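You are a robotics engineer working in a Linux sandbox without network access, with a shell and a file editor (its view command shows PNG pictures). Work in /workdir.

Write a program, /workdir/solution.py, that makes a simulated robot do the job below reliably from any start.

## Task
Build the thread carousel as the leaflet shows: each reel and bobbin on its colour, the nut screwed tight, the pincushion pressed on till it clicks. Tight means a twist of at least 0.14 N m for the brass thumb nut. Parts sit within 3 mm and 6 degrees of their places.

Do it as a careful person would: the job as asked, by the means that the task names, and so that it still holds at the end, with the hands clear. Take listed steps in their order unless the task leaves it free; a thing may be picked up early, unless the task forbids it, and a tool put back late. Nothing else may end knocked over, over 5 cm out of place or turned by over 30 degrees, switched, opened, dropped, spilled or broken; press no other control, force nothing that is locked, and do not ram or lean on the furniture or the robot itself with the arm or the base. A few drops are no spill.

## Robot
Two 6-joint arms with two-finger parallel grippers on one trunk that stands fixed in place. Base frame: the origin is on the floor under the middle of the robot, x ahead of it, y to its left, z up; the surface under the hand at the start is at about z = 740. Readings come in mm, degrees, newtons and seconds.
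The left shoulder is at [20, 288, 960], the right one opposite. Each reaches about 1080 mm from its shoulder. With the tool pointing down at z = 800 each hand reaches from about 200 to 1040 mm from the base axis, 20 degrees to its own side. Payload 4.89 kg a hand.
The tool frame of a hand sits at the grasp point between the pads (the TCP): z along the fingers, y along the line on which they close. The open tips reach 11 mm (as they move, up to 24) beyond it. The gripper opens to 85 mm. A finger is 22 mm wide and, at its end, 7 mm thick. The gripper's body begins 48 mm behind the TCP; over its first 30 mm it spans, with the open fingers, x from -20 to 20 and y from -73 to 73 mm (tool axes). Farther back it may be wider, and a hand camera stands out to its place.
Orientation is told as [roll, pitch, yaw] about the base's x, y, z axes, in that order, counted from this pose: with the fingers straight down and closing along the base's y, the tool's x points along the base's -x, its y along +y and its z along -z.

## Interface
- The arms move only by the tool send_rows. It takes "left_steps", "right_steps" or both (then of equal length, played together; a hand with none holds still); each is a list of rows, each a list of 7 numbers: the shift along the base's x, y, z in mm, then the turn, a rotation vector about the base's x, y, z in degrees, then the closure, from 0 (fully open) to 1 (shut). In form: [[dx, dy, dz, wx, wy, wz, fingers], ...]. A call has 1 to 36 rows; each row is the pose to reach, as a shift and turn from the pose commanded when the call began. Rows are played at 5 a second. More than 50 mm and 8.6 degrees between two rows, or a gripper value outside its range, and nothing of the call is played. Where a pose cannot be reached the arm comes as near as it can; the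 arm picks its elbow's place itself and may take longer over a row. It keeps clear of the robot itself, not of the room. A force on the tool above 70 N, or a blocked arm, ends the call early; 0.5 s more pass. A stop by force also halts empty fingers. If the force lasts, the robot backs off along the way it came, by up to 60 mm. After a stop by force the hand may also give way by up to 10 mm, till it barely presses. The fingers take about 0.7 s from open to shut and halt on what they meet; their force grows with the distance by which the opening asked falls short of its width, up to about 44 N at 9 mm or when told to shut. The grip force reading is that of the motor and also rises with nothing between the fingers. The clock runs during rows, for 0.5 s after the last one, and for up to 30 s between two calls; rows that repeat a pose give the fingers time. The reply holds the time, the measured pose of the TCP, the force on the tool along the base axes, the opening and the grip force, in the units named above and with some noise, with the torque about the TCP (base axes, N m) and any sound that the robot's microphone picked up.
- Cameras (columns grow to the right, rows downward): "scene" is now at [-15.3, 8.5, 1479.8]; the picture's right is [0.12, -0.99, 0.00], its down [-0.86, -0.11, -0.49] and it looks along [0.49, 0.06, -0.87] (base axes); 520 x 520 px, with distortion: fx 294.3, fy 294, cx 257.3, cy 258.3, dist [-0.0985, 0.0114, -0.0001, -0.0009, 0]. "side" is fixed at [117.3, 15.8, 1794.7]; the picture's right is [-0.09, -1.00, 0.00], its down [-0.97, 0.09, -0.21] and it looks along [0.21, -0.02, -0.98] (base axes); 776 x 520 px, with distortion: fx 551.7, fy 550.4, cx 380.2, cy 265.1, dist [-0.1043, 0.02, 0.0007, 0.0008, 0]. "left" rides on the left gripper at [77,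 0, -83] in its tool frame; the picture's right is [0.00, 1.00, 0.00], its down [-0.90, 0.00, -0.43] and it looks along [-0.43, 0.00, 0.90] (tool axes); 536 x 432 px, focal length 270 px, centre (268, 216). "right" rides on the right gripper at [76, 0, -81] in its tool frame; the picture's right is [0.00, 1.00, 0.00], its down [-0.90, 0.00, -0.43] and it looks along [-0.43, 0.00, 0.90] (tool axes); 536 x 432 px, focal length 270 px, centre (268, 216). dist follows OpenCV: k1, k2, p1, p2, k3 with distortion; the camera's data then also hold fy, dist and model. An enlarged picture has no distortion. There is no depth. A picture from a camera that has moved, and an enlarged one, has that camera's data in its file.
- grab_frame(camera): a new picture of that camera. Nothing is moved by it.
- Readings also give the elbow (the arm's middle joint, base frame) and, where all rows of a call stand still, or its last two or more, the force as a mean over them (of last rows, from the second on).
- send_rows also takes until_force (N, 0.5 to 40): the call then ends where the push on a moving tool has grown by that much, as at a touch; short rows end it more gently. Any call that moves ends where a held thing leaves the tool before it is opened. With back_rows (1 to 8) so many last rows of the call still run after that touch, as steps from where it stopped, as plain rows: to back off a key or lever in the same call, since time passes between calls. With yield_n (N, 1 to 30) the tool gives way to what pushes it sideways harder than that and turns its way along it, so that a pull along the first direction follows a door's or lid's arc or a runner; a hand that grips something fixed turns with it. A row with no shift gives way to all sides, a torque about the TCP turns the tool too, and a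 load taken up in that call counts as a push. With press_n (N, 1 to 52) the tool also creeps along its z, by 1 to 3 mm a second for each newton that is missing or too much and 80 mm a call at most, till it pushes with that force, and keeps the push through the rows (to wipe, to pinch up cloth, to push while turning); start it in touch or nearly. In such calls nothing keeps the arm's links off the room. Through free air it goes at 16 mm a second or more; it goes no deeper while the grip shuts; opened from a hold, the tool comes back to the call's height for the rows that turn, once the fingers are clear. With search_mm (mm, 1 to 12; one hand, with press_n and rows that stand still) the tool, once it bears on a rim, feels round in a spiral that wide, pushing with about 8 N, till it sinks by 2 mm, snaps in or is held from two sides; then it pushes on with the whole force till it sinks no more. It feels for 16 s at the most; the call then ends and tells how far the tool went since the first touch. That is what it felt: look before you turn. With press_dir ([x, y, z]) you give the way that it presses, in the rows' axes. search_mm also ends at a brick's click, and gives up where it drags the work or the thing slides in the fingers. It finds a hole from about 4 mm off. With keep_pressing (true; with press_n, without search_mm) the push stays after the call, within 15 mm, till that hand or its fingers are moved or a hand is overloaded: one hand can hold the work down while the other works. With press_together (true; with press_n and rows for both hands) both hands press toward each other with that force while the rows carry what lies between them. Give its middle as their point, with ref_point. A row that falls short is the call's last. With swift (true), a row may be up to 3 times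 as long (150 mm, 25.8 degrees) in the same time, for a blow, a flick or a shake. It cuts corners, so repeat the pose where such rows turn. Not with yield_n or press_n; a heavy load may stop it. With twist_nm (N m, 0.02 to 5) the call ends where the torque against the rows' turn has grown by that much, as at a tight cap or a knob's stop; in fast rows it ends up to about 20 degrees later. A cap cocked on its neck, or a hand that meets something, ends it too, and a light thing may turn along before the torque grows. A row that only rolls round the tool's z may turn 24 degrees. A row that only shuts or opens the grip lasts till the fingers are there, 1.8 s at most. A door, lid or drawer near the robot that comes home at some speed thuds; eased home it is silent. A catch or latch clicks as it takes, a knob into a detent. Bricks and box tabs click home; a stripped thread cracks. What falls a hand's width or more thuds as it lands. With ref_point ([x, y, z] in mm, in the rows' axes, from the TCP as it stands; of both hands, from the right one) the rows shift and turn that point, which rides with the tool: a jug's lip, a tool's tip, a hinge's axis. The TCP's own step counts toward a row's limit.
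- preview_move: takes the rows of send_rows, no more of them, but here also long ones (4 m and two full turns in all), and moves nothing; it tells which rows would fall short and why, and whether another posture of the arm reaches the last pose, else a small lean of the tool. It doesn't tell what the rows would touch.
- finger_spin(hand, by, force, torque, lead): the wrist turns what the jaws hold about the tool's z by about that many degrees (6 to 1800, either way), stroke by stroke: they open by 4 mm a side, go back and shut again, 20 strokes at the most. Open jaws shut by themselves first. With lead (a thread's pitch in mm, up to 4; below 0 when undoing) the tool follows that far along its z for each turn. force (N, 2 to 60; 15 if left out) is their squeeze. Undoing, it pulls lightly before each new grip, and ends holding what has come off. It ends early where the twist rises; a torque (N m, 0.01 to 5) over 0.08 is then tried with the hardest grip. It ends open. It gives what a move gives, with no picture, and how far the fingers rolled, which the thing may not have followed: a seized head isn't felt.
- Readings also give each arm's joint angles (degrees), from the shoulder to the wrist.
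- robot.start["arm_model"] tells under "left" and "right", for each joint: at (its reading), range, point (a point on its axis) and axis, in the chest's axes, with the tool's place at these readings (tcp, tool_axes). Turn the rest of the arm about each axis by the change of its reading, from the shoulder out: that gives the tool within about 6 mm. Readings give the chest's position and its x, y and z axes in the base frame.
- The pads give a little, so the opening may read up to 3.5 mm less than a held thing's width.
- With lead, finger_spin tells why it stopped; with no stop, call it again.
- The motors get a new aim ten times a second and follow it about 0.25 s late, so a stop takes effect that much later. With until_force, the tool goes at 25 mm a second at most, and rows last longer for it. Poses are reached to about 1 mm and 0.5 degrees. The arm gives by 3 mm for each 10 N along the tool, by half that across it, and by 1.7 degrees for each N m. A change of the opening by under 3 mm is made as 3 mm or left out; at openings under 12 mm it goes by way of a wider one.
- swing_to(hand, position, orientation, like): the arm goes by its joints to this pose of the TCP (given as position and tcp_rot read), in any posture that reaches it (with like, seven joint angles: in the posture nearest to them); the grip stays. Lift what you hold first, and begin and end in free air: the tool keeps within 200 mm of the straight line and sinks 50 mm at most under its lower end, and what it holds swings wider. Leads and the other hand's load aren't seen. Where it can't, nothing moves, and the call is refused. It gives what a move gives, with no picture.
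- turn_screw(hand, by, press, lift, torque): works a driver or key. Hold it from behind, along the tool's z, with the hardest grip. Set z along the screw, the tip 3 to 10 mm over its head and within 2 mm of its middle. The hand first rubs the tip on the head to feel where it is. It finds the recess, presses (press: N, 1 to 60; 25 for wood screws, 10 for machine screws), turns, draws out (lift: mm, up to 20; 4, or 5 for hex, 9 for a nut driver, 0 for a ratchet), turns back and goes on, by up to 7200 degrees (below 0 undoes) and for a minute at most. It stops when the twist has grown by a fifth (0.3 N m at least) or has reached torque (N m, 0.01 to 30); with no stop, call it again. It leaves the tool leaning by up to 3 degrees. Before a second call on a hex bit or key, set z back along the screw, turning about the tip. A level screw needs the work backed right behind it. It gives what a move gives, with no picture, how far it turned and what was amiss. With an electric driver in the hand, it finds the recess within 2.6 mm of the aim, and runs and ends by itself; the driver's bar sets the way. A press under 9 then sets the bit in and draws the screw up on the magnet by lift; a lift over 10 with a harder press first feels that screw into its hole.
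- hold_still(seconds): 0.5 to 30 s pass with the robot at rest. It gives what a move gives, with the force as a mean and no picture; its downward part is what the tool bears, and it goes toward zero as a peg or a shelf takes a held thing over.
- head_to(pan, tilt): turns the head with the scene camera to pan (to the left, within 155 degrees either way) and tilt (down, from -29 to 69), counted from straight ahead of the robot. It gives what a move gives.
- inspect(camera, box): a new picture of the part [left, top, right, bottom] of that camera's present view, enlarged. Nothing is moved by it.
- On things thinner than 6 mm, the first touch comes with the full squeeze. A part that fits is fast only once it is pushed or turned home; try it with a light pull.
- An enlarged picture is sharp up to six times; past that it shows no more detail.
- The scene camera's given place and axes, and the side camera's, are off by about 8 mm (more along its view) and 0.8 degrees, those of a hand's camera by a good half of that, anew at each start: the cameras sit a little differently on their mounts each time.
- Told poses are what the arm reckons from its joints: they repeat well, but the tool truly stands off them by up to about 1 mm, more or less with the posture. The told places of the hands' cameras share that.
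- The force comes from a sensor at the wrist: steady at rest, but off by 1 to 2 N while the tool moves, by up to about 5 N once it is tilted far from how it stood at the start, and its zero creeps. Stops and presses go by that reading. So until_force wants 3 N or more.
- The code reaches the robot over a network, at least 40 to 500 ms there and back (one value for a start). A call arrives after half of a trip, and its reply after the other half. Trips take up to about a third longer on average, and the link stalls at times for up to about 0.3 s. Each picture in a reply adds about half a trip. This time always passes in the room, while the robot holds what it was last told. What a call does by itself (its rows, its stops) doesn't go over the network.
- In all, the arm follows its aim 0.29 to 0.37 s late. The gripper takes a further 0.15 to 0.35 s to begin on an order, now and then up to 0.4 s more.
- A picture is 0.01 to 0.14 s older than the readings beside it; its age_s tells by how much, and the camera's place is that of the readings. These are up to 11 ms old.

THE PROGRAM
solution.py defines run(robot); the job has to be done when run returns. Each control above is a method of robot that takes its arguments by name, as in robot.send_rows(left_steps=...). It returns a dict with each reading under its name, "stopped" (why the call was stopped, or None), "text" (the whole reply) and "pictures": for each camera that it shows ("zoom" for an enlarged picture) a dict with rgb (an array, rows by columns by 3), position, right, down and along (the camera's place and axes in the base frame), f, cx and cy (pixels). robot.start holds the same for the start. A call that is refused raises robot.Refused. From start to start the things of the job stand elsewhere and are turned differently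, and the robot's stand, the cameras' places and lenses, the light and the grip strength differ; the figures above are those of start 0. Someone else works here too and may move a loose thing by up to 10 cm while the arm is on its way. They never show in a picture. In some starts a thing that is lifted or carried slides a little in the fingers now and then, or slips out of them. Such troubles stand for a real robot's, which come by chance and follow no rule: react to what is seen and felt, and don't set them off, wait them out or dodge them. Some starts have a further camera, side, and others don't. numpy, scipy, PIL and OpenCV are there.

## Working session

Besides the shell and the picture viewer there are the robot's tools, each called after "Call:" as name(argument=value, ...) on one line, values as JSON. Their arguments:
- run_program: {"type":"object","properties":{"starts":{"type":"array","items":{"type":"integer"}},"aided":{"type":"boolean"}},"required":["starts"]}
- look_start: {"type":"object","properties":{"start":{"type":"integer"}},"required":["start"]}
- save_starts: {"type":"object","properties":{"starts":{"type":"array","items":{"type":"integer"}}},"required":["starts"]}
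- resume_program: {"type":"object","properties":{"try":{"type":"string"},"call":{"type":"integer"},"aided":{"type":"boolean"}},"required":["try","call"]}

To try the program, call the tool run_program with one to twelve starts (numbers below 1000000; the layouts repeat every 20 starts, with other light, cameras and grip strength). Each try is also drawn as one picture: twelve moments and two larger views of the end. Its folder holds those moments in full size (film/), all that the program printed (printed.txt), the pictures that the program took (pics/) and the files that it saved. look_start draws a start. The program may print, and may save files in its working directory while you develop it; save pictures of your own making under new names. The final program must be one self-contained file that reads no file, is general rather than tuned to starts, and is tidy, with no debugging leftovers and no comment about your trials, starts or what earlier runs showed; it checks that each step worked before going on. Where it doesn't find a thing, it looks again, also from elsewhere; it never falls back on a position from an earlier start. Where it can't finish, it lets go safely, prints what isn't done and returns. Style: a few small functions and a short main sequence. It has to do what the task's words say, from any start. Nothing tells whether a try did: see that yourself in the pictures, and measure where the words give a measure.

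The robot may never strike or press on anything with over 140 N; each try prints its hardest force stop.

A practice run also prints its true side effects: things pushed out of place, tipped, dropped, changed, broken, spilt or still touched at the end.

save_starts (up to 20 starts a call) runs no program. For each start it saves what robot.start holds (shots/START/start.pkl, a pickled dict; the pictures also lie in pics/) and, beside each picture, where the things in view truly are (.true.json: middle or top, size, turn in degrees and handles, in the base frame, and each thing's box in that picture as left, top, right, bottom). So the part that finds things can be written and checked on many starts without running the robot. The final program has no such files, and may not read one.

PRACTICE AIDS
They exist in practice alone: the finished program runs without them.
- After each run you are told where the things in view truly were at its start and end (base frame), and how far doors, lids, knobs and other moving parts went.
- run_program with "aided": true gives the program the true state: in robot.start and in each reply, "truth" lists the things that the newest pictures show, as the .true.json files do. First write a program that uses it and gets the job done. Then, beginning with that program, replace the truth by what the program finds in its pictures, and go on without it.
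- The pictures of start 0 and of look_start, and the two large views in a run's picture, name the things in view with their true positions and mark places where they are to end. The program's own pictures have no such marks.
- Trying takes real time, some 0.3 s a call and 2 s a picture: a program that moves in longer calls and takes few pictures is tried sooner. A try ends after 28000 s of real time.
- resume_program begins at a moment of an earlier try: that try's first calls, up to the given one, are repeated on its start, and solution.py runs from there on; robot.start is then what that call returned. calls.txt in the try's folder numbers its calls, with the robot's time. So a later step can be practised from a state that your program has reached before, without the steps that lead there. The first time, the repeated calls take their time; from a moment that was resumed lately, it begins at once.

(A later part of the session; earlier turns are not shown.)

View /tmp/side0.png

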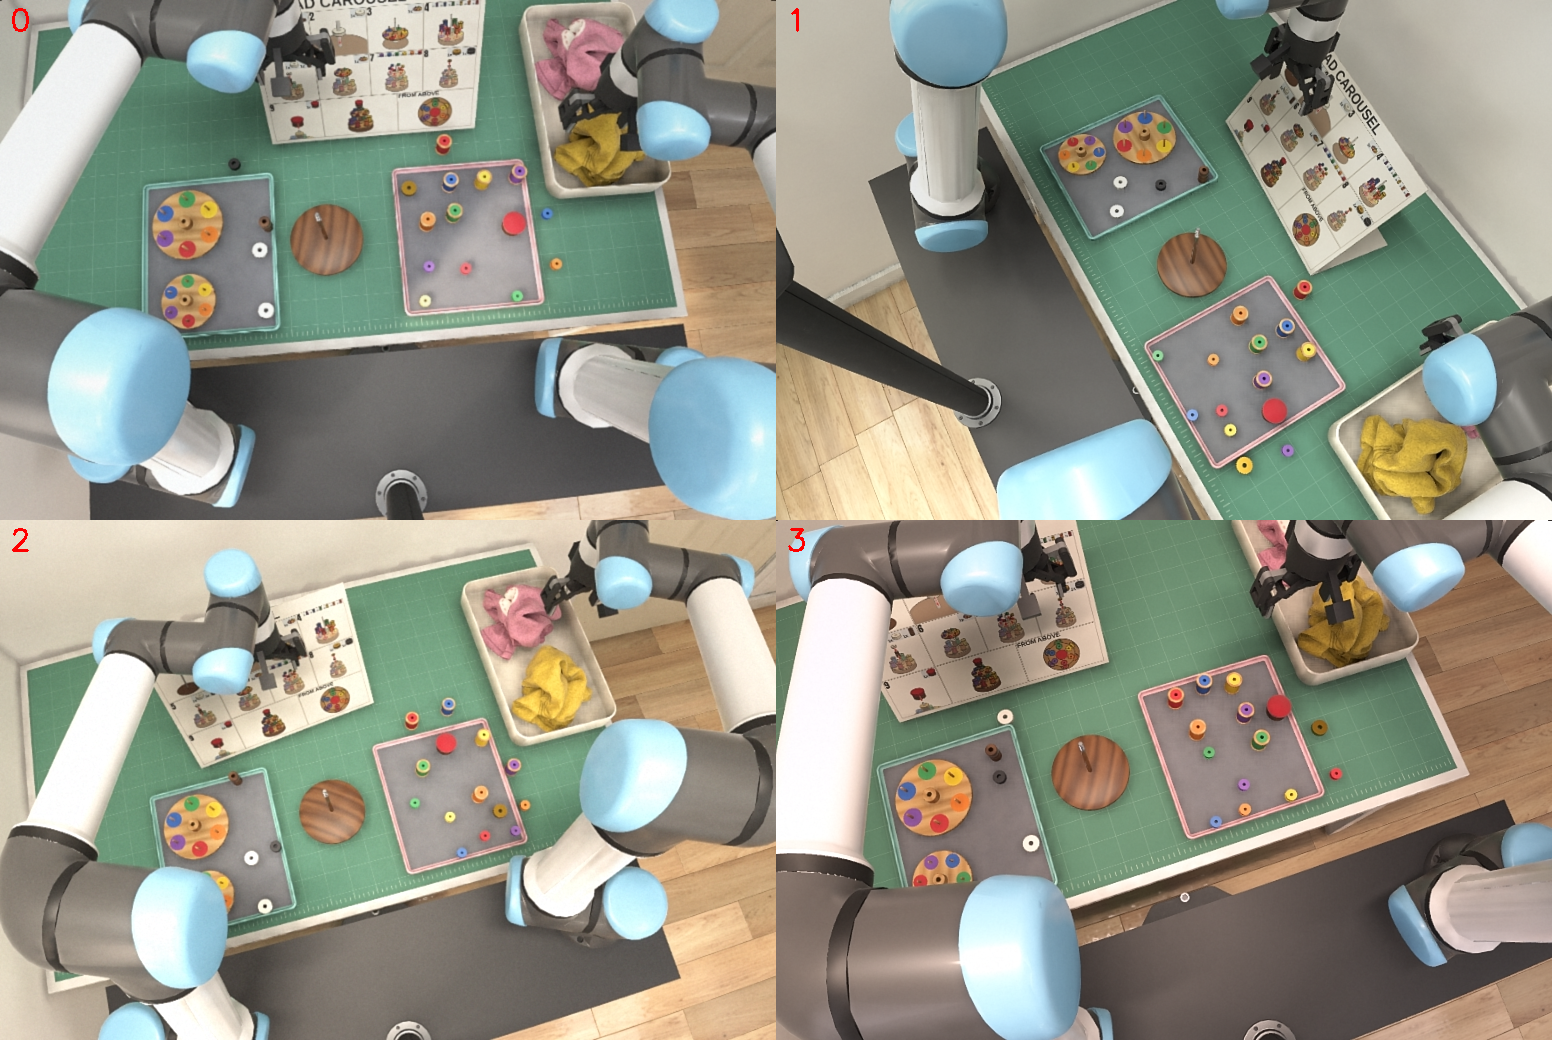

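View /tmp/side1.png

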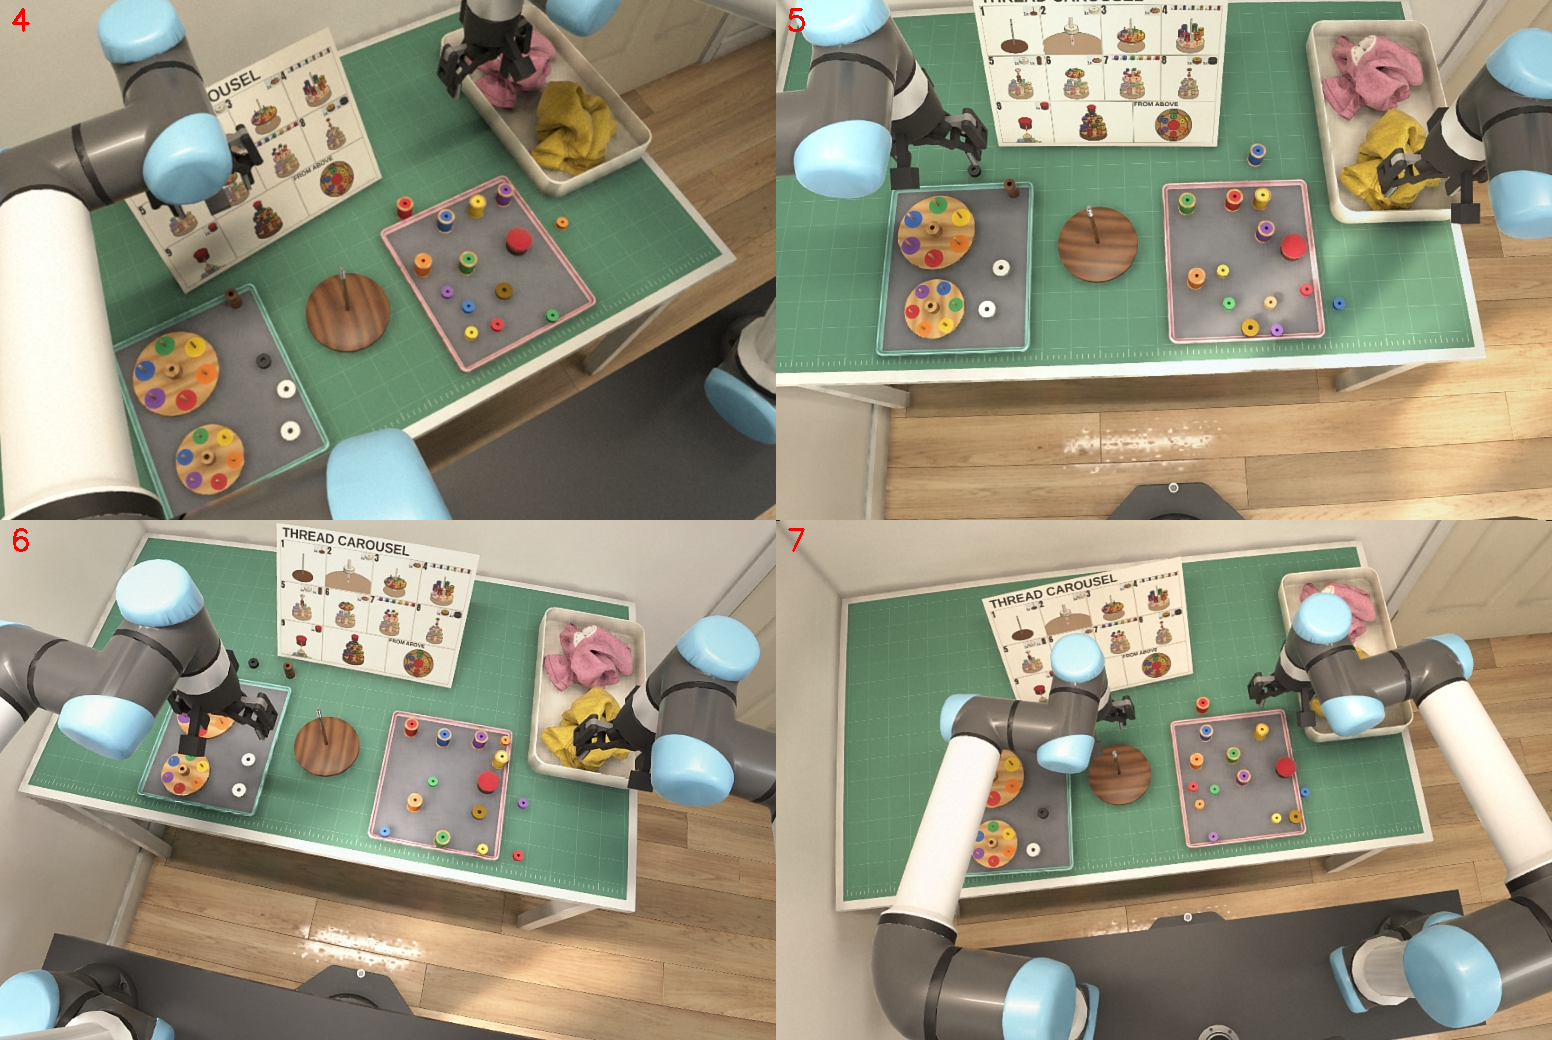

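View /tmp/side2.png

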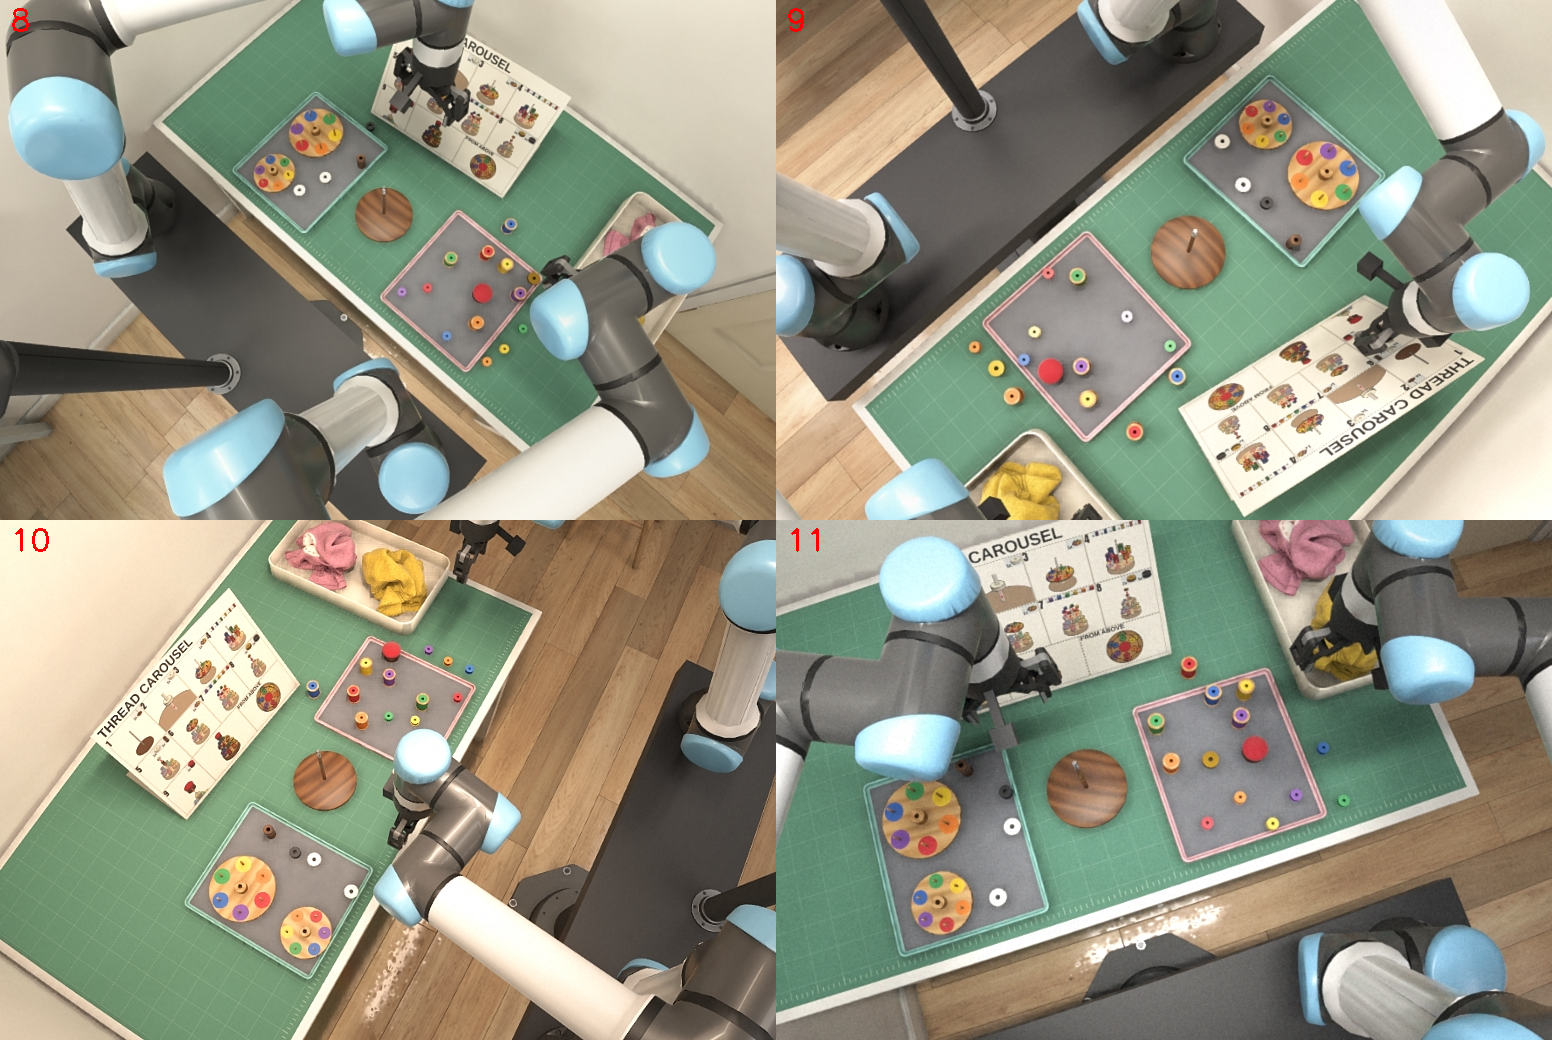

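```bash
cd /workdir; cat > solution.py <<'E'
import numpy as np, cv2, pickle
def run(robot):
    r=robot.send_rows(left_steps=[[-10*i,25*i,5*i,0,0,0,0] for i in range(1,11)], right_steps=[[0,-10*i,10*i,0,0,0,0] for i in range(1,11)])
    print(r['text']); print(r.keys()); print(list(r['pictures']))
    r=robot.grab_frame(camera='scene')
    print(r['text'])
    for box in ([215,90,385,210],[220,95,300,175],[295,95,375,175],[220,140,300,220],[295,140,375,220]):
        r=robot.inspect(camera='scene',box=box)
        print(r['text']); print({k:(v if k!='rgb' else v.shape) for k,v in r['pictures']['zoom'].items()})
E
```

```text
(no output)
```

Call:
run_program(starts=[0])

```text
start 0: the program ran to its end; ended at 5 s after 7 calls; force stops 0; side effects: none; picture: runs/002_start0/film.png
truly, at the start (base frame, mm): carousel foot middle [396.0, 100.0, 826.0], turned -10.0 degrees; white bearing ring middle [264.0, 225.0, 750.0], turned 79.0 degrees; large turntable middle [451.0, 377.0, 763.0], turned -90.0 degrees; long brown spacer middle [432.0, 215.0, 765.0], turned 116.0 degrees; white bearing ring middle [384.0, 232.0, 750.0], turned -40.0 degrees; small turntable middle [295.0, 377.0, 758.0], turned -90.0 degrees; black collar middle [573.0, 280.0, 746.0], turned -118.0 degrees; red cotton reel middle [570.0, -150.0, 759.0], turned 39.0 degrees; red plastic bobbin middle [312.0, -165.0, 751.0], turned -10.0 degrees; orange cotton reel middle [409.0, -99.0, 764.0], turned -2.0 degrees; orange plastic bobbin middle [306.0, -345.0, 746.0], turned 6.0 degrees; yellow cotton reel middle [486.0, -219.0, 764.0], turned -90.0 degrees; yellow plastic bobbin middle [256.0, -80.0, 751.0], turned -11.0 degrees; green cotton reel middle [422.0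, -153.0, 764.0], turned -90.0 degrees; green plastic bobbin middle [249.0, -257.0, 751.0], turned 56.0 degrees; blue cotton reel middle [486.0, -153.0, 764.0], turned -90.0 degrees
truly, at the end (base frame, mm): carousel foot middle [396.0, 100.0, 826.0], turned -10.0 degrees; white bearing ring middle [264.0, 225.0, 750.0], turned 79.0 degrees; large turntable middle [451.0, 377.0, 763.0], turned -90.0 degrees; long brown spacer middle [432.0, 215.0, 765.0], turned 116.0 degrees; white bearing ring middle [384.0, 232.0, 750.0], turned -40.0 degrees; small turntable middle [295.0, 377.0, 758.0], turned -90.0 degrees; black collar middle [573.0, 280.0, 746.0], turned -118.0 degrees; red cotton reel middle [570.0, -150.0, 759.0], turned 39.0 degrees; red plastic bobbin middle [312.0, -165.0, 751.0], turned -10.0 degrees; orange cotton reel middle [409.0, -99.0, 764.0], turned -2.0 degrees; orange plastic bobbin middle [306.0, -345.0, 746.0], turned 6.0 degrees; yellow cotton reel middle [486.0, -219.0, 764.0], turned -90.0 degrees; yellow plastic bobbin middle [256.0, -80.0, 751.0], turned -11.0 degrees; green cotton reel middle [422.0, -153.0, 764.0], turned -90.0 degrees; green plastic bobbin middle [249.0, -257.0, 751.0], turned 56.0 degrees; blue cotton reel middle [486.0, -153.0, 764.0], turned -90.0 degrees
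contact_force: [-0.1, 0.5, -0.9]
right_torque: [-0.08, 0.0, -0.02]
right_grip_width: 85.2
right_grip_force: 0.1
right_joint angles: [-24.4, -10.6, 0.0, 107.7, 97.0, 90.0, -24.4]
right_elbow: [-7.9, -381.2, 1378.1]
left joints allow a turn about the tool's z of: [160.0, -180.0]
right joints allow a turn about the tool's z of: [200.0, -150.0]
chest position: [0.0, -0.0, 960.0]
chest axes: [[1.0, 0.0001, 0.0], [-0.0001, 1.0, 0.0], [0.0, 0.0, 1.0]]
head pan, tilt: [6.9, 60.6]
dict_keys(['stopped', 'text', 'time', 'left_position', 'left_tcp_rot', 'left_contact_force', 'left_torque', 'left_grip_width', 'left_grip_force', 'left_joint angles', 'left_elbow', 'right_position', 'right_tcp_rot', 'right_contact_force', 'right_torque', 'right_grip_width', 'right_grip_force', 'right_joint angles', 'right_elbow', "left joints allow a turn about the tool's z of", "right joints allow a turn about the tool's z of", 'chest position', 'chest axes', 'head pan, tilt', 'pictures'])
[]
taken
2.91 times; it has an f, cx and cy of its own
{'position': array([ -15.3,    8.5, 1479.8]), 'right': array([ 0.1204, -0.9927,  0.    ]), 'down': array([-0.8645, -0.1049, -0.4916]), 'along': array([ 0.488 ,  0.0592, -0.8708]), 'f': 855.8, 'cx': 126.9, 'cy': 589.3, 'age_s': 0.042, 'rgb': (520, 520, 3)}
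6.11 times; it has an f, cx and cy of its own
{'position': array([ -15.3,    8.5, 1479.8]), 'right': array([ 0.1204, -0.9927,  0.    ]), 'down': array([-0.8645, -0.1049, -0.4916]), 'along': array([ 0.488 ,  0.0592, -0.8708]), 'f': 1798.4, 'cx': 242.0, 'cy': 1033.2, 'age_s': 0.034, 'rgb': (520, 520, 3)}
5.94 times; it has an f, cx and cy of its own
{'position': array([ -15.3,    8.5, 1479.8]), 'right': array([ 0.1204, -0.9927,  0.    ]), 'down': array([-0.8645, -0.1049, -0.4916]), 'along': array([ 0.488 ,  0.0592, -0.8708]), 'f': 1747.5, 'cx': -221.0, 'cy': 1019.9, 'age_s': 0.053, 'rgb': (520, 520, 3)}
6.32 times; it has an f, cx and cy of its own
{'position': array([ -15.3,    8.5, 1479.8]), 'right': array([ 0.1204, -0.9927,  0.    ]), 'down': array([-0.8645, -0.1049, -0.4916]), 'along': array([ 0.488 ,  0.0592, -0.8708]), 'f': 1861.2, 'cx': 242.0, 'cy': 763.0, 'age_s': 0.039, 'rgb': (520, 520, 3)}
6.19 times; it has an f, cx and cy of its own
{'position': array([ -15.3,    8.5, 1479.8]), 'right': array([ 0.1204, -0.9927,  0.    ]), 'down': array([-0.8645, -0.1049, -0.4916]), 'along': array([ 0.488 ,  0.0592, -0.8708]), 'f': 1821.8, 'cx': -234.3, 'cy': 757.8, 'age_s': 0.031, 'rgb': (520, 520, 3)}
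```

```bash
cd /workdir; ls -R runs/002_start0 | head -60; cat runs/002_start0/calls.txt; head -30 runs/002_start0/printed.txt; python3 -c "
import cv2,glob,numpy as np
f=sorted(glob.glob('runs/002_start0/pics/*zoom*.png'));print(f)
i=[cv2.imread(x) for x in f[1:]]
cv2.imwrite('/tmp/a.png',np.vstack([np.hstack(i[:2]),np.hstack(i[2:])]))
"
```

```text
runs/002_start0:
calls.txt
film
film.png
pics
printed.txt
solution.py

runs/002_start0/film:
00_0s.png
01_0s.png
02_0s.png
03_3s.png
04_3s.png
05_3s.png
06_3s.png
07_3s.png
08_3s.png
09_5s.png
10_5s.png
11_5s.png

runs/002_start0/pics:
000_left.json
000_left.png
000_right.json
000_right.png
000_scene.json
000_scene.png
000_side.json
000_side.png
002_scene.json
002_scene.png
003_zoom.json
003_zoom.png
004_zoom.json
004_zoom.png
005_zoom.json
005_zoom.png
006_zoom.json
006_zoom.png
007_zoom.json
007_zoom.png
1 2.9 s send_rows
2 3.1 s grab_frame
3 3.4 s inspect
4 3.7 s inspect
5 4.1 s inspect
6 4.4 s inspect
7 4.7 s inspect
time: 2.9
left_position: [494.3, 367.2, 1077.0]
left_tcp_rot: [-0.2, -0.2, 0.0]
left_contact_force: [-0.2, -0.4, 0.0]
left_torque: [0.07, -0.03, 0.0]
left_grip_width: 85.2
left_grip_force: 0.0
left_joint angles: [-11.0, -9.8, 0.0, 108.6, 99.0, 89.8, -11.0]
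left_elbow: [-9.0, 398.9, 1379.1]
right_position: [489.4, -467.3, 1087.1]
right_tcp_rot: [0.0, 0.1, 0.1]
right_contact_force: [-0.1, 0.5, -0.9]
right_torque: [-0.08, 0.0, -0.02]
right_grip_width: 85.2
right_grip_force: 0.1
right_joint angles: [-24.4, -10.6, 0.0, 107.7, 97.0, 90.0, -24.4]
right_elbow: [-7.9, -381.2, 1378.1]
left joints allow a turn about the tool's z of: [160.0, -180.0]
right joints allow a turn about the tool's z of: [200.0, -150.0]
chest position: [0.0, -0.0, 960.0]
chest axes: [[1.0, 0.0001, 0.0], [-0.0001, 1.0, 0.0], [0.0, 0.0, 1.0]]
head pan, tilt: [6.9, 60.6]
dict_keys(['stopped', 'text', 'time', 'left_position', 'left_tcp_rot', 'left_contact_force', 'left_torque', 'left_grip_width', 'left_grip_force', 'left_joint angles', 'left_elbow', 'right_position', 'right_tcp_rot', 'right_contact_force', 'right_torque', 'right_grip_width', 'right_grip_force', 'right_joint angles', 'right_elbow', "left joints allow a turn about the tool's z of", "right joints allow a turn about the tool's z of", 'chest position', 'chest axes', 'head pan, tilt', 'pictures'])
[]
taken
2.91 times; it has an f, cx and cy of its own
{'position': array([ -15.3,    8.5, 1479.8]), 'right': array([ 0.1204, -0.9927,  0.    ]), 'down': array([-0.8645, -0.1049, -0.4916]), 'along': array([ 0.488 ,  0.0592, -0.8708]), 'f': 855.8, 'cx': 126.9, 'cy': 589.3, 'age_s': 0.042, 'rgb': (520, 520, 3)}
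6.11 times; it has an f, cx and cy of its own
{'position': array([ -15.3,    8.5, 1479.8]), 'right': array([ 0.1204, -0.9927,  0.    ]), 'down': array([-0.8645, -0.1049, -0.4916]), 'along': array([ 0.488 ,  0.0592, -0.8708]), 'f': 1798.4, 'cx': 242.0, 'cy': 1033.2, 'age_s': 0.034, 'rgb': (520, 520, 3)}
5.94 times; it has an f, cx and cy of its own
['runs/002_start0/pics/003_zoom.png', 'runs/002_start0/pics/004_zoom.png', 'runs/002_start0/pics/005_zoom.png', 'runs/002_start0/pics/006_zoom.png', 'runs/002_start0/pics/007_zoom.png']
```

View /tmp/a.png

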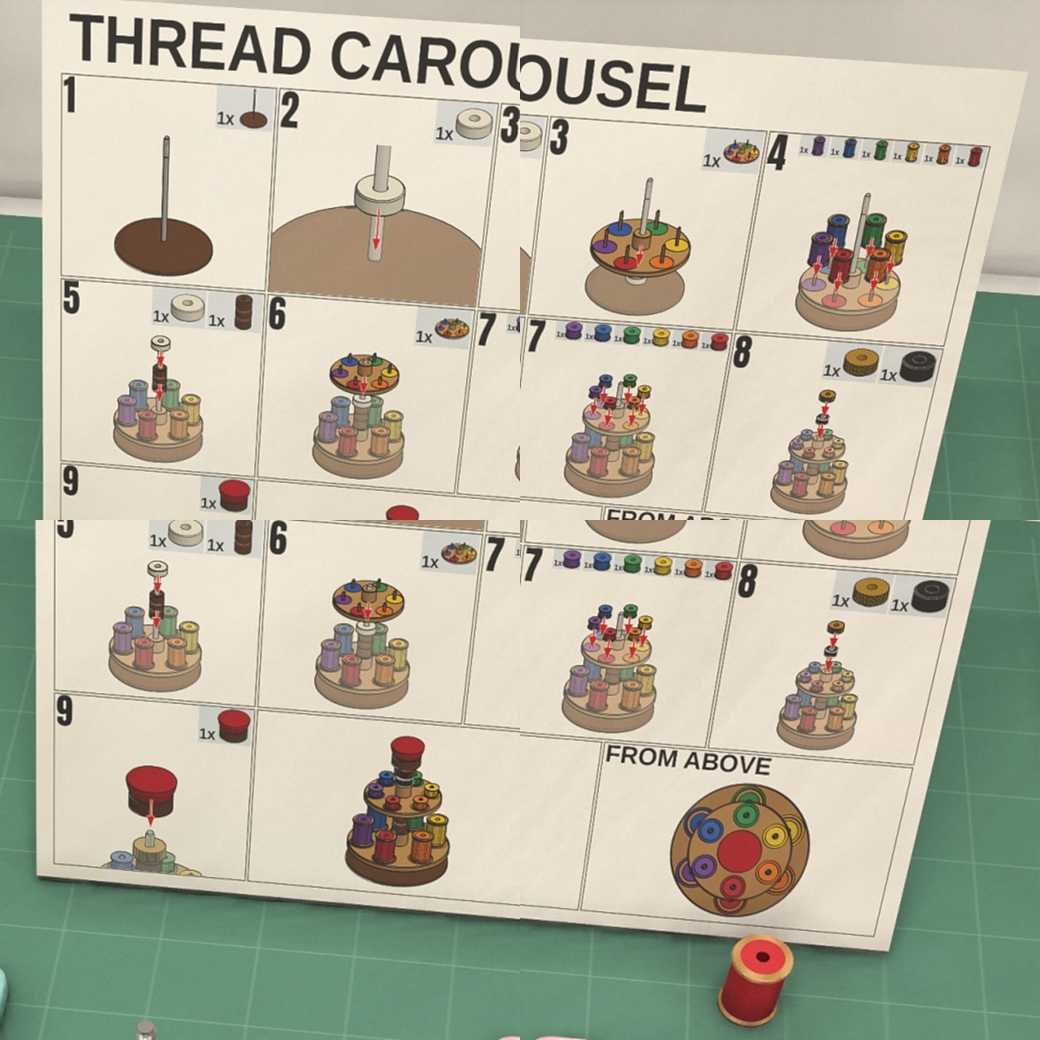

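```bash
mkdir -p /workdir/dev && cd /workdir/dev && cat > lib0.py <<'E'
import numpy as np, cv2, pickle, time
from scipy.spatial.transform import Rotation as Rot
R0=np.diag([-1.,1,-1])
def rot(roll=0,pitch=0,yaw=0): return Rot.from_euler('xyz',[roll,pitch,yaw],degrees=True).as_matrix()@R0
class Arm:
    def __init__(s,robot,side):
        s.robot,s.side=robot,side; s.r=robot.start; s.g=0.
    @property
    def p(s): return np.array(s.r[s.side+'_position'],float)
    @property
    def R(s): return rot(*s.r[s.side+'_tcp_rot'])
    def go(s,p=None,R=None,g=None,step=40,hold=1,**kw):
        p=s.p if p is None else np.array(p,float); R=s.R if R is None else R
        if g is not None: s.g=g
        d=p-s.p; w=Rot.from_matrix(R@s.R.T).as_rotvec(degrees=True)
        n=int(max(1,np.ceil(np.linalg.norm(d)/step),np.ceil(np.linalg.norm(w)/8)))
        rows=[[*(d*k/n),*(w*k/n),s.g] for k in range(1,n+1)]
        rows+=[rows[-1]]*hold
        s.r=s.robot.send_rows(**{s.side+'_steps':[[float(v) for v in r] for r in rows]},**kw)
        if s.r['stopped']: print('stopped',s.r['stopped'])
        return s.r
    def aim(s,target,dist,tilt=0,yaw=0):
        R=rot(0,25.5-tilt,yaw)
        along=R@np.array([-.43,0,.903]); cam=np.array(target)-along*dist
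        return s.go(cam-R@np.array([77,0,-83.]),R)
    def snap(s,zoom=1):
        if zoom==1: return s.robot.grab_frame(camera=s.side)
        return s.robot.inspect(camera=s.side,box=[268-268/zoom,216-216/zoom,268+268/zoom,216+216/zoom])
def truth(r):
    for t in r.get('truth',[]): print('   ',t)
E
cat > e1.py <<'E'
def run(robot):
    L,Rr=Arm(robot,'left'),Arm(robot,'right')
    Rr.go(Rr.p+[0,0,60])
    L.go([450,300,1100])
    L.aim([451,377,760],200); r=L.snap(); print(r.get('truth')); L.snap(2)
    L.aim([451,377,765],220,40); L.snap(2)
    L.aim([295,377,760],200); L.snap(2.5)
    L.aim([400,222,760],180); L.snap(3)
    L.aim([400,222,760],220,45); L.snap(4)
    L.go([330,222,1000])
    L.aim([396,100,890],200,60,-60); L.snap(1); L.snap(4)
    L.aim([396,100,913],160,0,-60); L.snap(1); L.snap(6)
    L.go([450,400,1100],rot())
    Rr.aim([400,-180,760],280); r=Rr.snap(); print(r.get('truth'))
    Rr.aim([470,-80,760],170); r=Rr.snap(2); print(r.get('truth'))
    Rr.aim([400,-260,760],200,45); r=Rr.snap(3); print(r.get('truth'))
    Rr.aim([312,-130,750],170,0); r=Rr.snap(3)
    Rr.aim([470,-80,760],220,45); r=Rr.snap(3)
    Rr.go([400,-100,1000],rot(0,0,0))
    L.go([400,250,1000],rot(0,0,-90)); L.aim([400,-100,1080],330,90,-90); r=L.snap(); print(r['text']); L.snap(1.5)
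E
cat lib0.py e1.py > ../solution.py
```

```text
(no output)
```

Call:
run_program(starts=[0], aided=true)

```text
start 0: the program ran to its end; ended at 50 s after 36 calls; force stops 0; side effects: none; picture: runs/003_start0/film.png
truly, at the start (base frame, mm): carousel foot middle [396.0, 100.0, 826.0], turned -10.0 degrees; white bearing ring middle [264.0, 225.0, 750.0], turned 79.0 degrees; large turntable middle [451.0, 377.0, 763.0], turned -90.0 degrees; long brown spacer middle [432.0, 215.0, 765.0], turned 116.0 degrees; white bearing ring middle [384.0, 232.0, 750.0], turned -40.0 degrees; small turntable middle [295.0, 377.0, 758.0], turned -90.0 degrees; black collar middle [573.0, 280.0, 746.0], turned -118.0 degrees; red cotton reel middle [570.0, -150.0, 759.0], turned 39.0 degrees; red plastic bobbin middle [312.0, -165.0, 751.0], turned -10.0 degrees; orange cotton reel middle [409.0, -99.0, 764.0], turned -2.0 degrees; orange plastic bobbin middle [306.0, -345.0, 746.0], turned 6.0 degrees; yellow cotton reel middle [486.0, -219.0, 764.0], turned -90.0 degrees; yellow plastic bobbin middle [256.0, -80.0, 751.0], turned -11.0 degrees; green cotton reel middle [422.0, -153.0, 764.0], turned -90.0 degrees; green plastic bobbin middle [249.0, -257.0, 751.0], turned 56.0 degrees; blue cotton reel middle [486.0, -153.0, 764.0], turned -90.0 degrees
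truly, at the end (base frame, mm): carousel foot middle [396.0, 100.0, 826.0], turned -10.0 degrees; white bearing ring middle [264.0, 225.0, 750.0], turned 79.0 degrees; large turntable middle [451.0, 377.0, 763.0], turned -90.0 degrees; long brown spacer middle [432.0, 215.0, 765.0], turned 116.0 degrees; white bearing ring middle [384.0, 232.0, 750.0], turned -40.0 degrees; small turntable middle [295.0, 377.0, 758.0], turned -90.0 degrees; black collar middle [573.0, 280.0, 746.0], turned -118.0 degrees; red cotton reel middle [570.0, -150.0, 759.0], turned 39.0 degrees; red plastic bobbin middle [312.0, -165.0, 751.0], turned -10.0 degrees; orange cotton reel middle [409.0, -99.0, 764.0], turned -2.0 degrees; orange plastic bobbin middle [306.0, -345.0, 746.0], turned 6.0 degrees; yellow cotton reel middle [486.0, -219.0, 764.0], turned -90.0 degrees; yellow plastic bobbin middle [256.0, -80.0, 751.0], turned -11.0 degrees; green cotton reel middle [422.0, -153.0, 764.0], turned -90.0 degrees; green plastic bobbin middle [249.0, -257.0, 751.0], turned 56.0 degrees; blue cotton reel middle [486.0, -153.0, 764.0], turned -90.0 degrees
cotton reel', 'centre': [486.0, -153.0, 764.0], 'size': [29.0, 29.0, 38.0], 'yaw': -90.0, 'tilt': 0, 'foot_top_z': [745.0, 783.0]}]
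[{'name': 'carousel foot', 'centre': [396.0, 100.0, 826.0], 'size': [144.0, 144.0, 173.0], 'yaw': -10.0, 'tilt': 0, 'foot_top_z': [740.0, 913.0]}, {'name': 'white bearing ring', 'centre': [264.0, 225.0, 750.0], 'size': [30.0, 30.0, 10.0], 'yaw': 79.0, 'tilt': 0, 'foot_top_z': [745.0, 755.0]}, {'name': 'large turntable', 'centre': [451.0, 377.0, 763.0], 'size': [143.0, 143.0, 36.0], 'yaw': -90.0, 'tilt': 0, 'foot_top_z': [745.0, 781.0]}, {'name': 'long brown spacer', 'centre': [432.0, 215.0, 765.0], 'size': [22.0, 22.0, 40.0], 'yaw': 116.0, 'tilt': 0, 'foot_top_z': [745.0, 785.0]}, {'name': 'white bearing ring', 'centre': [384.0, 232.0, 750.0], 'size': [30.0, 30.0, 10.0], 'yaw': -40.0, 'tilt': 0, 'foot_top_z': [745.0, 755.0]}, {'name': 'small turntable', 'centre': [295.0, 377.0, 758.0], 'size': [107.0, 107.0, 26.0], 'yaw': -90.0, 'tilt': 0, 'foot_top_z': [745.0, 771.0]}, {'name': 'black collar', 'centre': [573.0, 280.0, 746.0], 'size': [24.0, 24.0, 12.0], 'yaw': -118.0, 'tilt': 0, 'foot_top_z': [740.0, 752.0]}, {'name': 'red cotton reel', 'centre': [570.0, -150.0, 759.0], 'size': [29.0, 29.0, 38.0], 'yaw': 39.0, 'tilt': 0, 'foot_top_z': [740.0, 778.0]}, {'name': 'red plastic bobbin', 'centre': [312.0, -165.0, 751.0], 'size': [20.0, 20.0, 12.0], 'yaw': -10.0, 'tilt': 0, 'foot_top_z': [745.0, 757.0]}, {'name': 'orange cotton reel', 'centre': [409.0, -99.0, 764.0], 'size': [29.0, 29.0, 38.0], 'yaw': -2.0, 'tilt': 0, 'foot_top_z': [745.0, 783.0]}, {'name': 'orange plastic bobbin', 'centre': [306.0, -345.0, 746.0], 'size': [20.0, 20.0, 12.0], 'yaw': 6.0, 'tilt': 0, 'foot_top_z': [740.0, 752.0]}, {'name': 'yellow cotton reel', 'centre': [486.0, -219.0, 764.0], 'size': [29.0, 29.0, 38.0], 'yaw': -90.0, 'tilt': 0, 'foot_top_z': [745.0, 783.0]}, {'name': 'yellow plastic bobbin', 'centre':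 [256.0, -80.0, 751.0], 'size': [20.0, 20.0, 12.0], 'yaw': -11.0, 'tilt': 0, 'foot_top_z': [745.0, 757.0]}, {'name': 'green cotton reel', 'centre': [422.0, -153.0, 764.0], 'size': [29.0, 29.0, 38.0], 'yaw': -90.0, 'tilt': 0, 'foot_top_z': [745.0, 783.0]}, {'name': 'green plastic bobbin', 'centre': [249.0, -257.0, 751.0], 'size': [20.0, 20.0, 12.0], 'yaw': 56.0, 'tilt': 0, 'foot_top_z': [745.0, 757.0]}, {'name': 'blue cotton reel', 'centre': [486.0, -153.0, 764.0], 'size': [29.0, 29.0, 38.0], 'yaw': -90.0, 'tilt': 0, 'foot_top_z': [745.0, 783.0]}]
taken
```

```bash
cd /workdir; cat > dev/mont.py <<'E'
import cv2,glob,sys,numpy as np,os
def mont(files,out,cols=3,w=536,h=432):
    ims=[]
    for f in files:
        im=cv2.imread(f) if isinstance(f,str) else f
        s=min(w/im.shape[1],h/im.shape[0]); im=cv2.resize(im,None,fx=s,fy=s,interpolation=cv2.INTER_AREA if s<1 else cv2.INTER_CUBIC)
        c=np.zeros((h,w,3),np.uint8); c[:min(h,im.shape[0]),:min(w,im.shape[1])]=im[:h,:w]
        if isinstance(f,str): cv2.putText(c,os.path.basename(f)[:-4],(4,16),0,.5,(255,0,255),1)
        ims.append(c)
    while len(ims)%cols: ims.append(np.zeros((h,w,3),np.uint8))
    cv2.imwrite(out,np.vstack([np.hstack(ims[i:i+cols]) for i in range(0,len(ims),cols)]))
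if __name__=='__main__':
    run=glob.glob(f'/workdir/runs/{int(sys.argv[1]):03d}_*')[0]
    cols=int(sys.argv[2]); w=int(sys.argv[3])
    fs=[]
    for a in sys.argv[4:]:
        lo,hi=(a.split('-')+[a])[:2]
        fs+=[f for f in sorted(glob.glob(run+'/pics/*.png'),key=lambda f:int(os.path.basename(f).split('_')[0])) if int(lo)<=int(os.path.basename(f).split('_')[0])<=int(hi)]
    mont(fs,'/tmp/a.png',cols,w,w*432//536); print(len(fs))
E
ls runs/003_start0/pics/*.png | xargs -n1 basename | tr '\n' ' '; python3 dev/mont.py 3 3 536 1-20; cp /tmp/a.png /tmp/b.png;  python3 dev/mont.py 3 3 536 21-40; grep -o "{'name': '[a-z ]*', 'centre': [^}]*}" runs/003_start0/printed.txt | sort -u | grep -v -E "reel|bobbin|ring|turnt"
```

```text
000_left.png 000_right.png 000_scene.png 000_side.png 005_left.png 006_zoom.png 008_zoom.png 011_zoom.png 013_zoom.png 016_zoom.png 019_left.png 021_zoom.png 023_left.png 024_zoom.png 028_right.png 030_zoom.png 033_zoom.png 035_zoom.png 038_zoom.png 043_left.png 044_zoom.png 7
8
{'name': 'black collar', 'centre': [573.0, 280.0, 746.0], 'size': [24.0, 24.0, 12.0], 'yaw': -118.0, 'tilt': 0, 'foot_top_z': [740.0, 752.0]}
{'name': 'carousel foot', 'centre': [396.0, 100.0, 826.0], 'size': [144.0, 144.0, 173.0], 'yaw': -10.0, 'tilt': 0, 'foot_top_z': [740.0, 913.0]}
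{'name': 'long brown spacer', 'centre': [432.0, 215.0, 765.0], 'size': [22.0, 22.0, 40.0], 'yaw': 116.0, 'tilt': 0, 'foot_top_z': [745.0, 785.0]}
```

View /tmp/b.png

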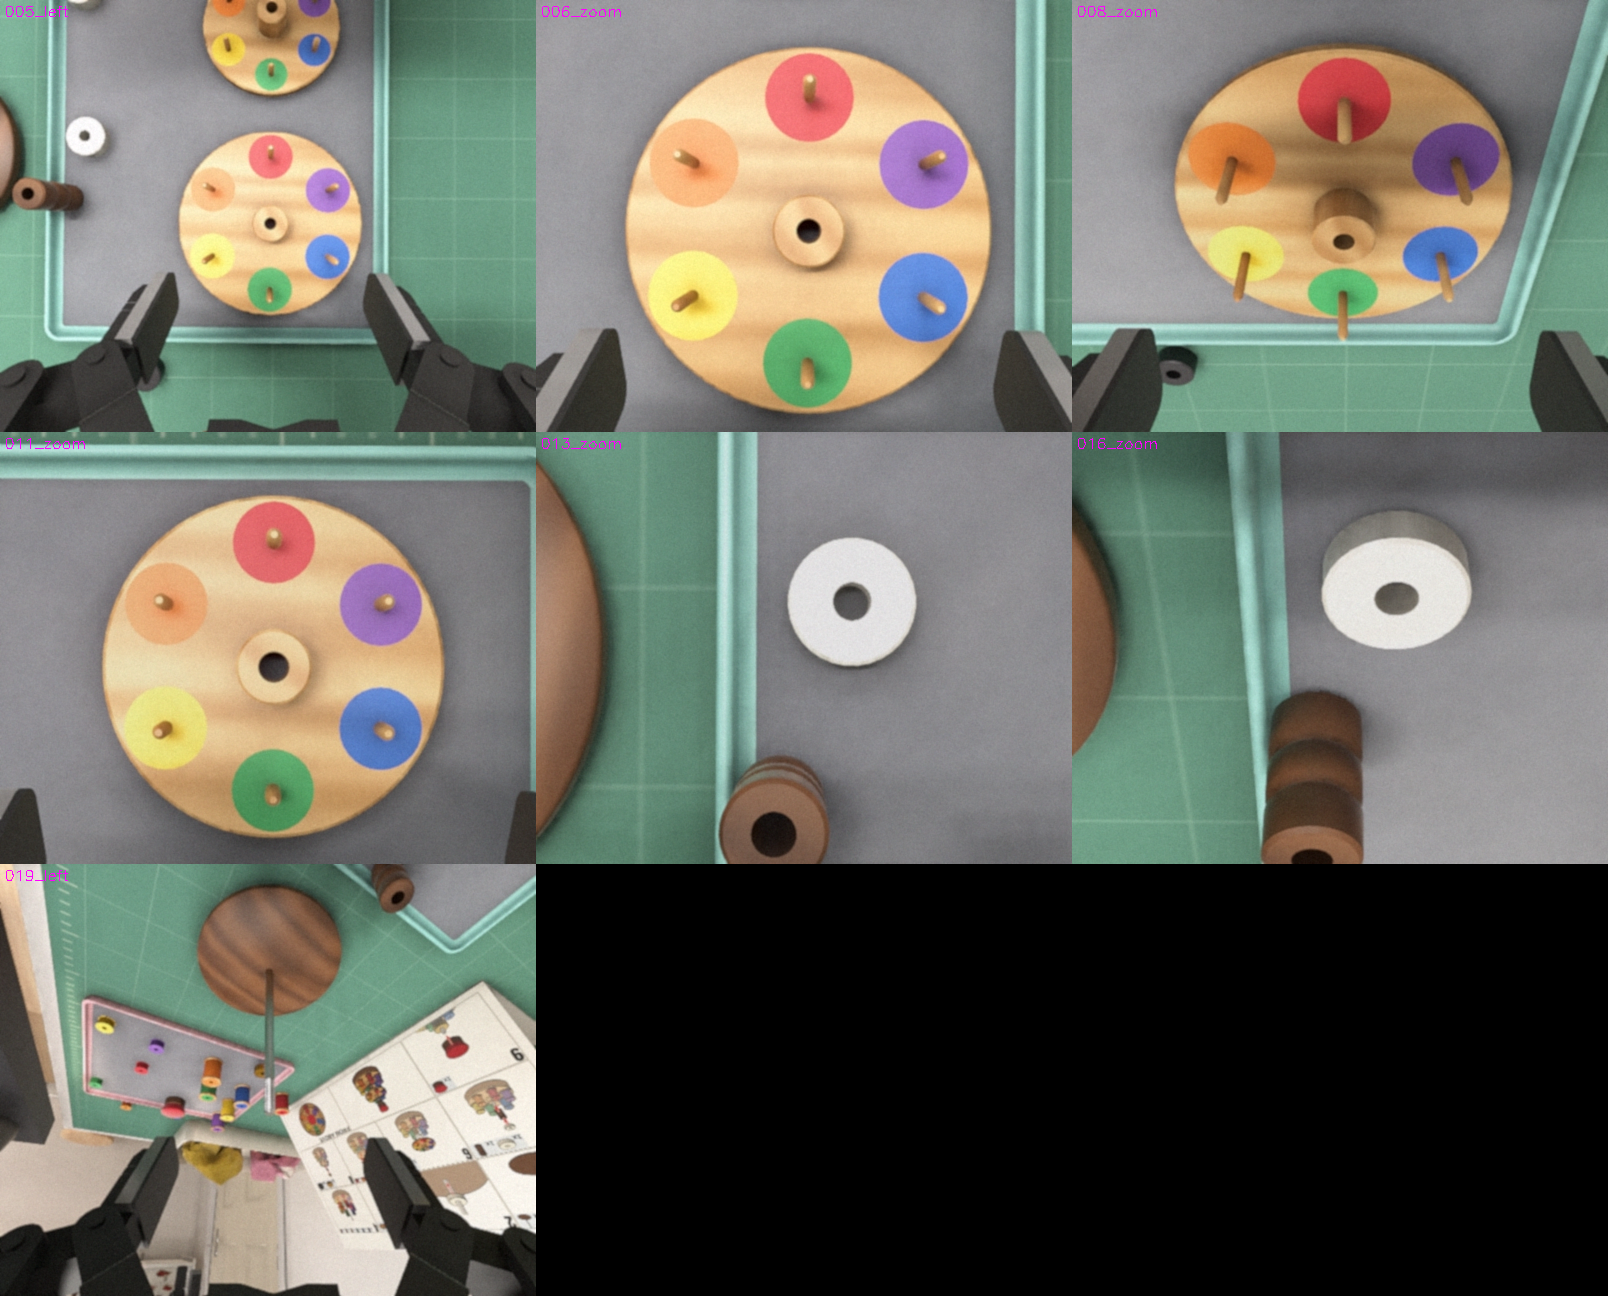

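View /tmp/a.png

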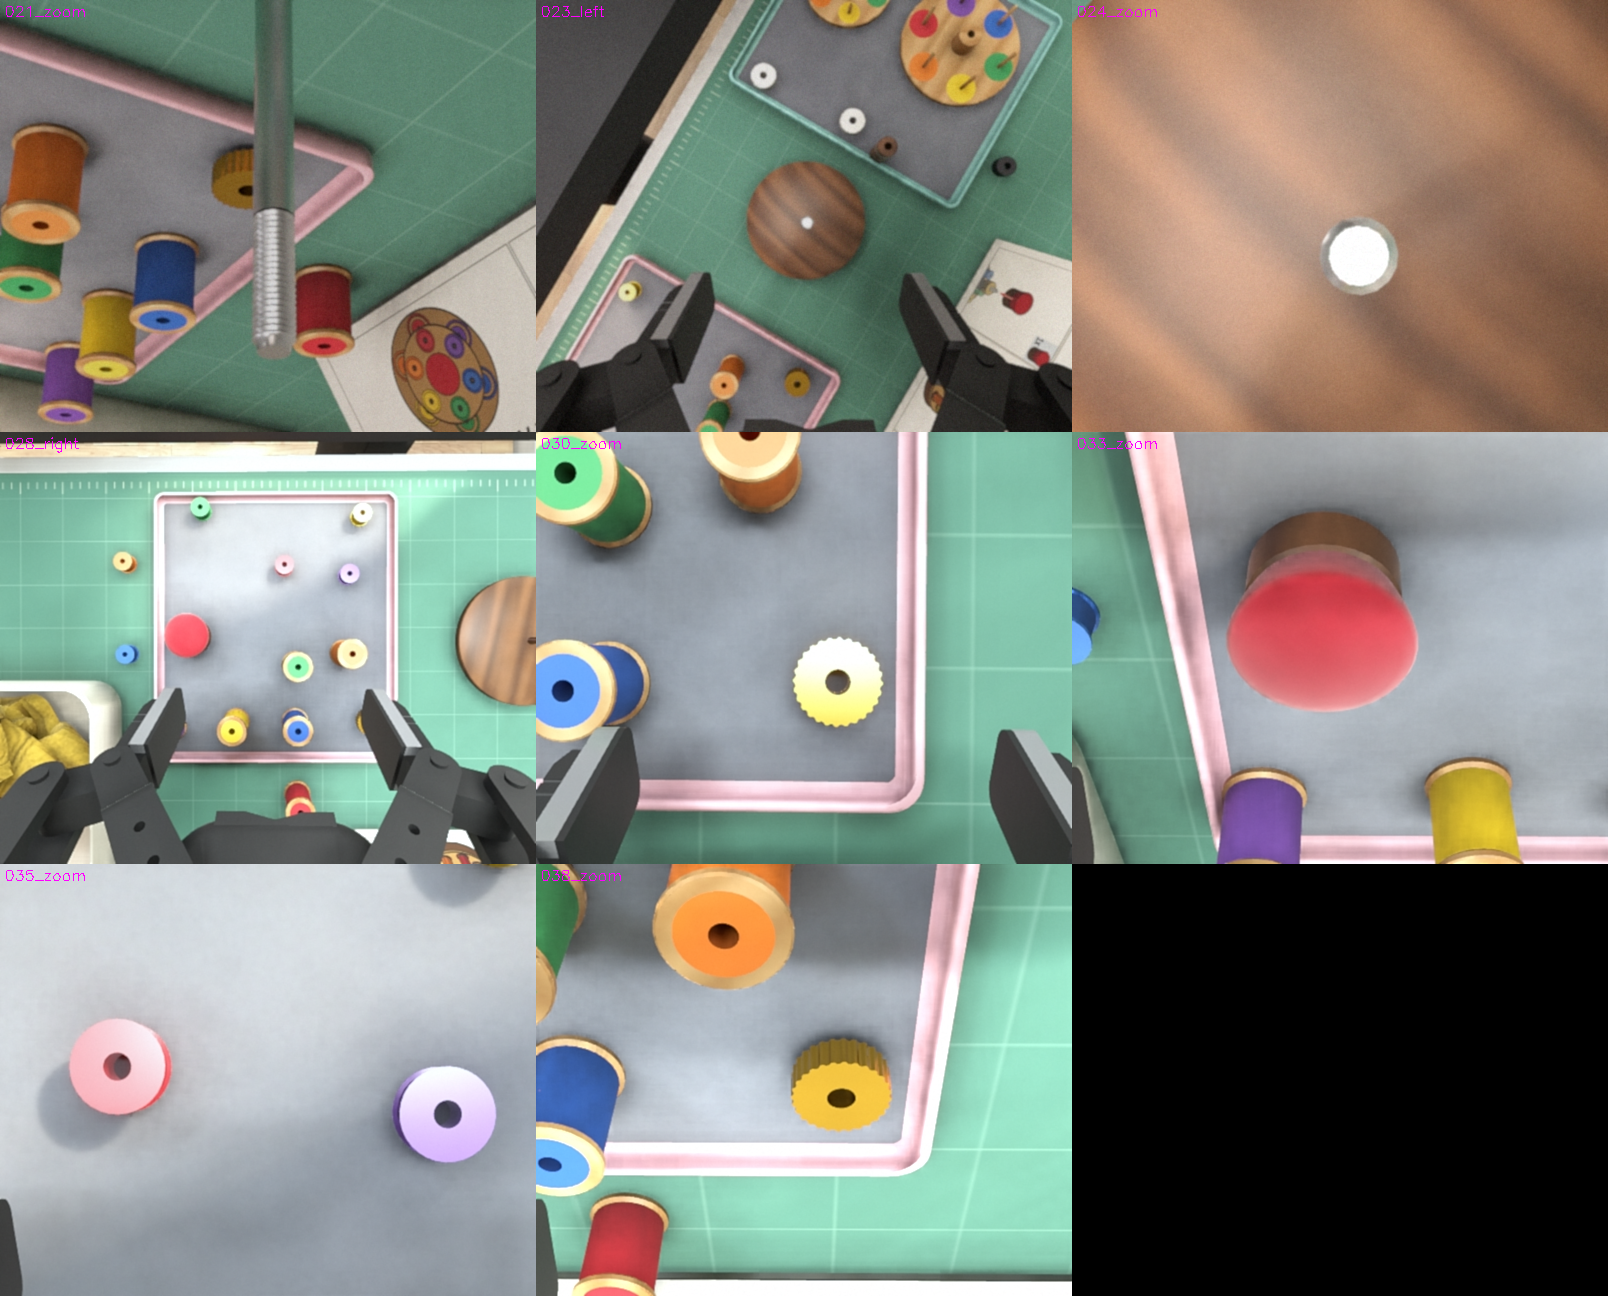

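```bash
cd /workdir; python3 - <<'E'
import cv2,sys
sys.path.insert(0,'dev')
from mont import mont
mont([cv2.imread('runs/003_start0/pics/043_left.png')[::-1,::-1].copy(),cv2.imread('runs/003_start0/pics/044_zoom.png')[::-1,::-1].copy()],'/tmp/a.png',2,804,648)
E
cat runs/003_start0/calls.txt | tail -12; cat runs/003_start0/pics/044_zoom.json
```

```text
25 33.1 s inspect
26 35.5 s send_rows
27 35.8 s inspect
28 38.1 s send_rows
29 38.4 s inspect
30 40.8 s send_rows
31 41.0 s inspect
32 42.9 s send_rows
33 46.4 s send_rows
34 49.2 s send_rows
35 49.5 s grab_frame
36 49.9 s inspect
{"position": [399.1, 231.0, 1079.7], "right": [1.0, 0.0011, 0.0018], "down": [-0.0018, -0.001, 1.0], "along": [0.0011, -1.0, -0.001], "f": 405.6, "cx": 268.0, "cy": 216.0, "age_s": 0.042}
```

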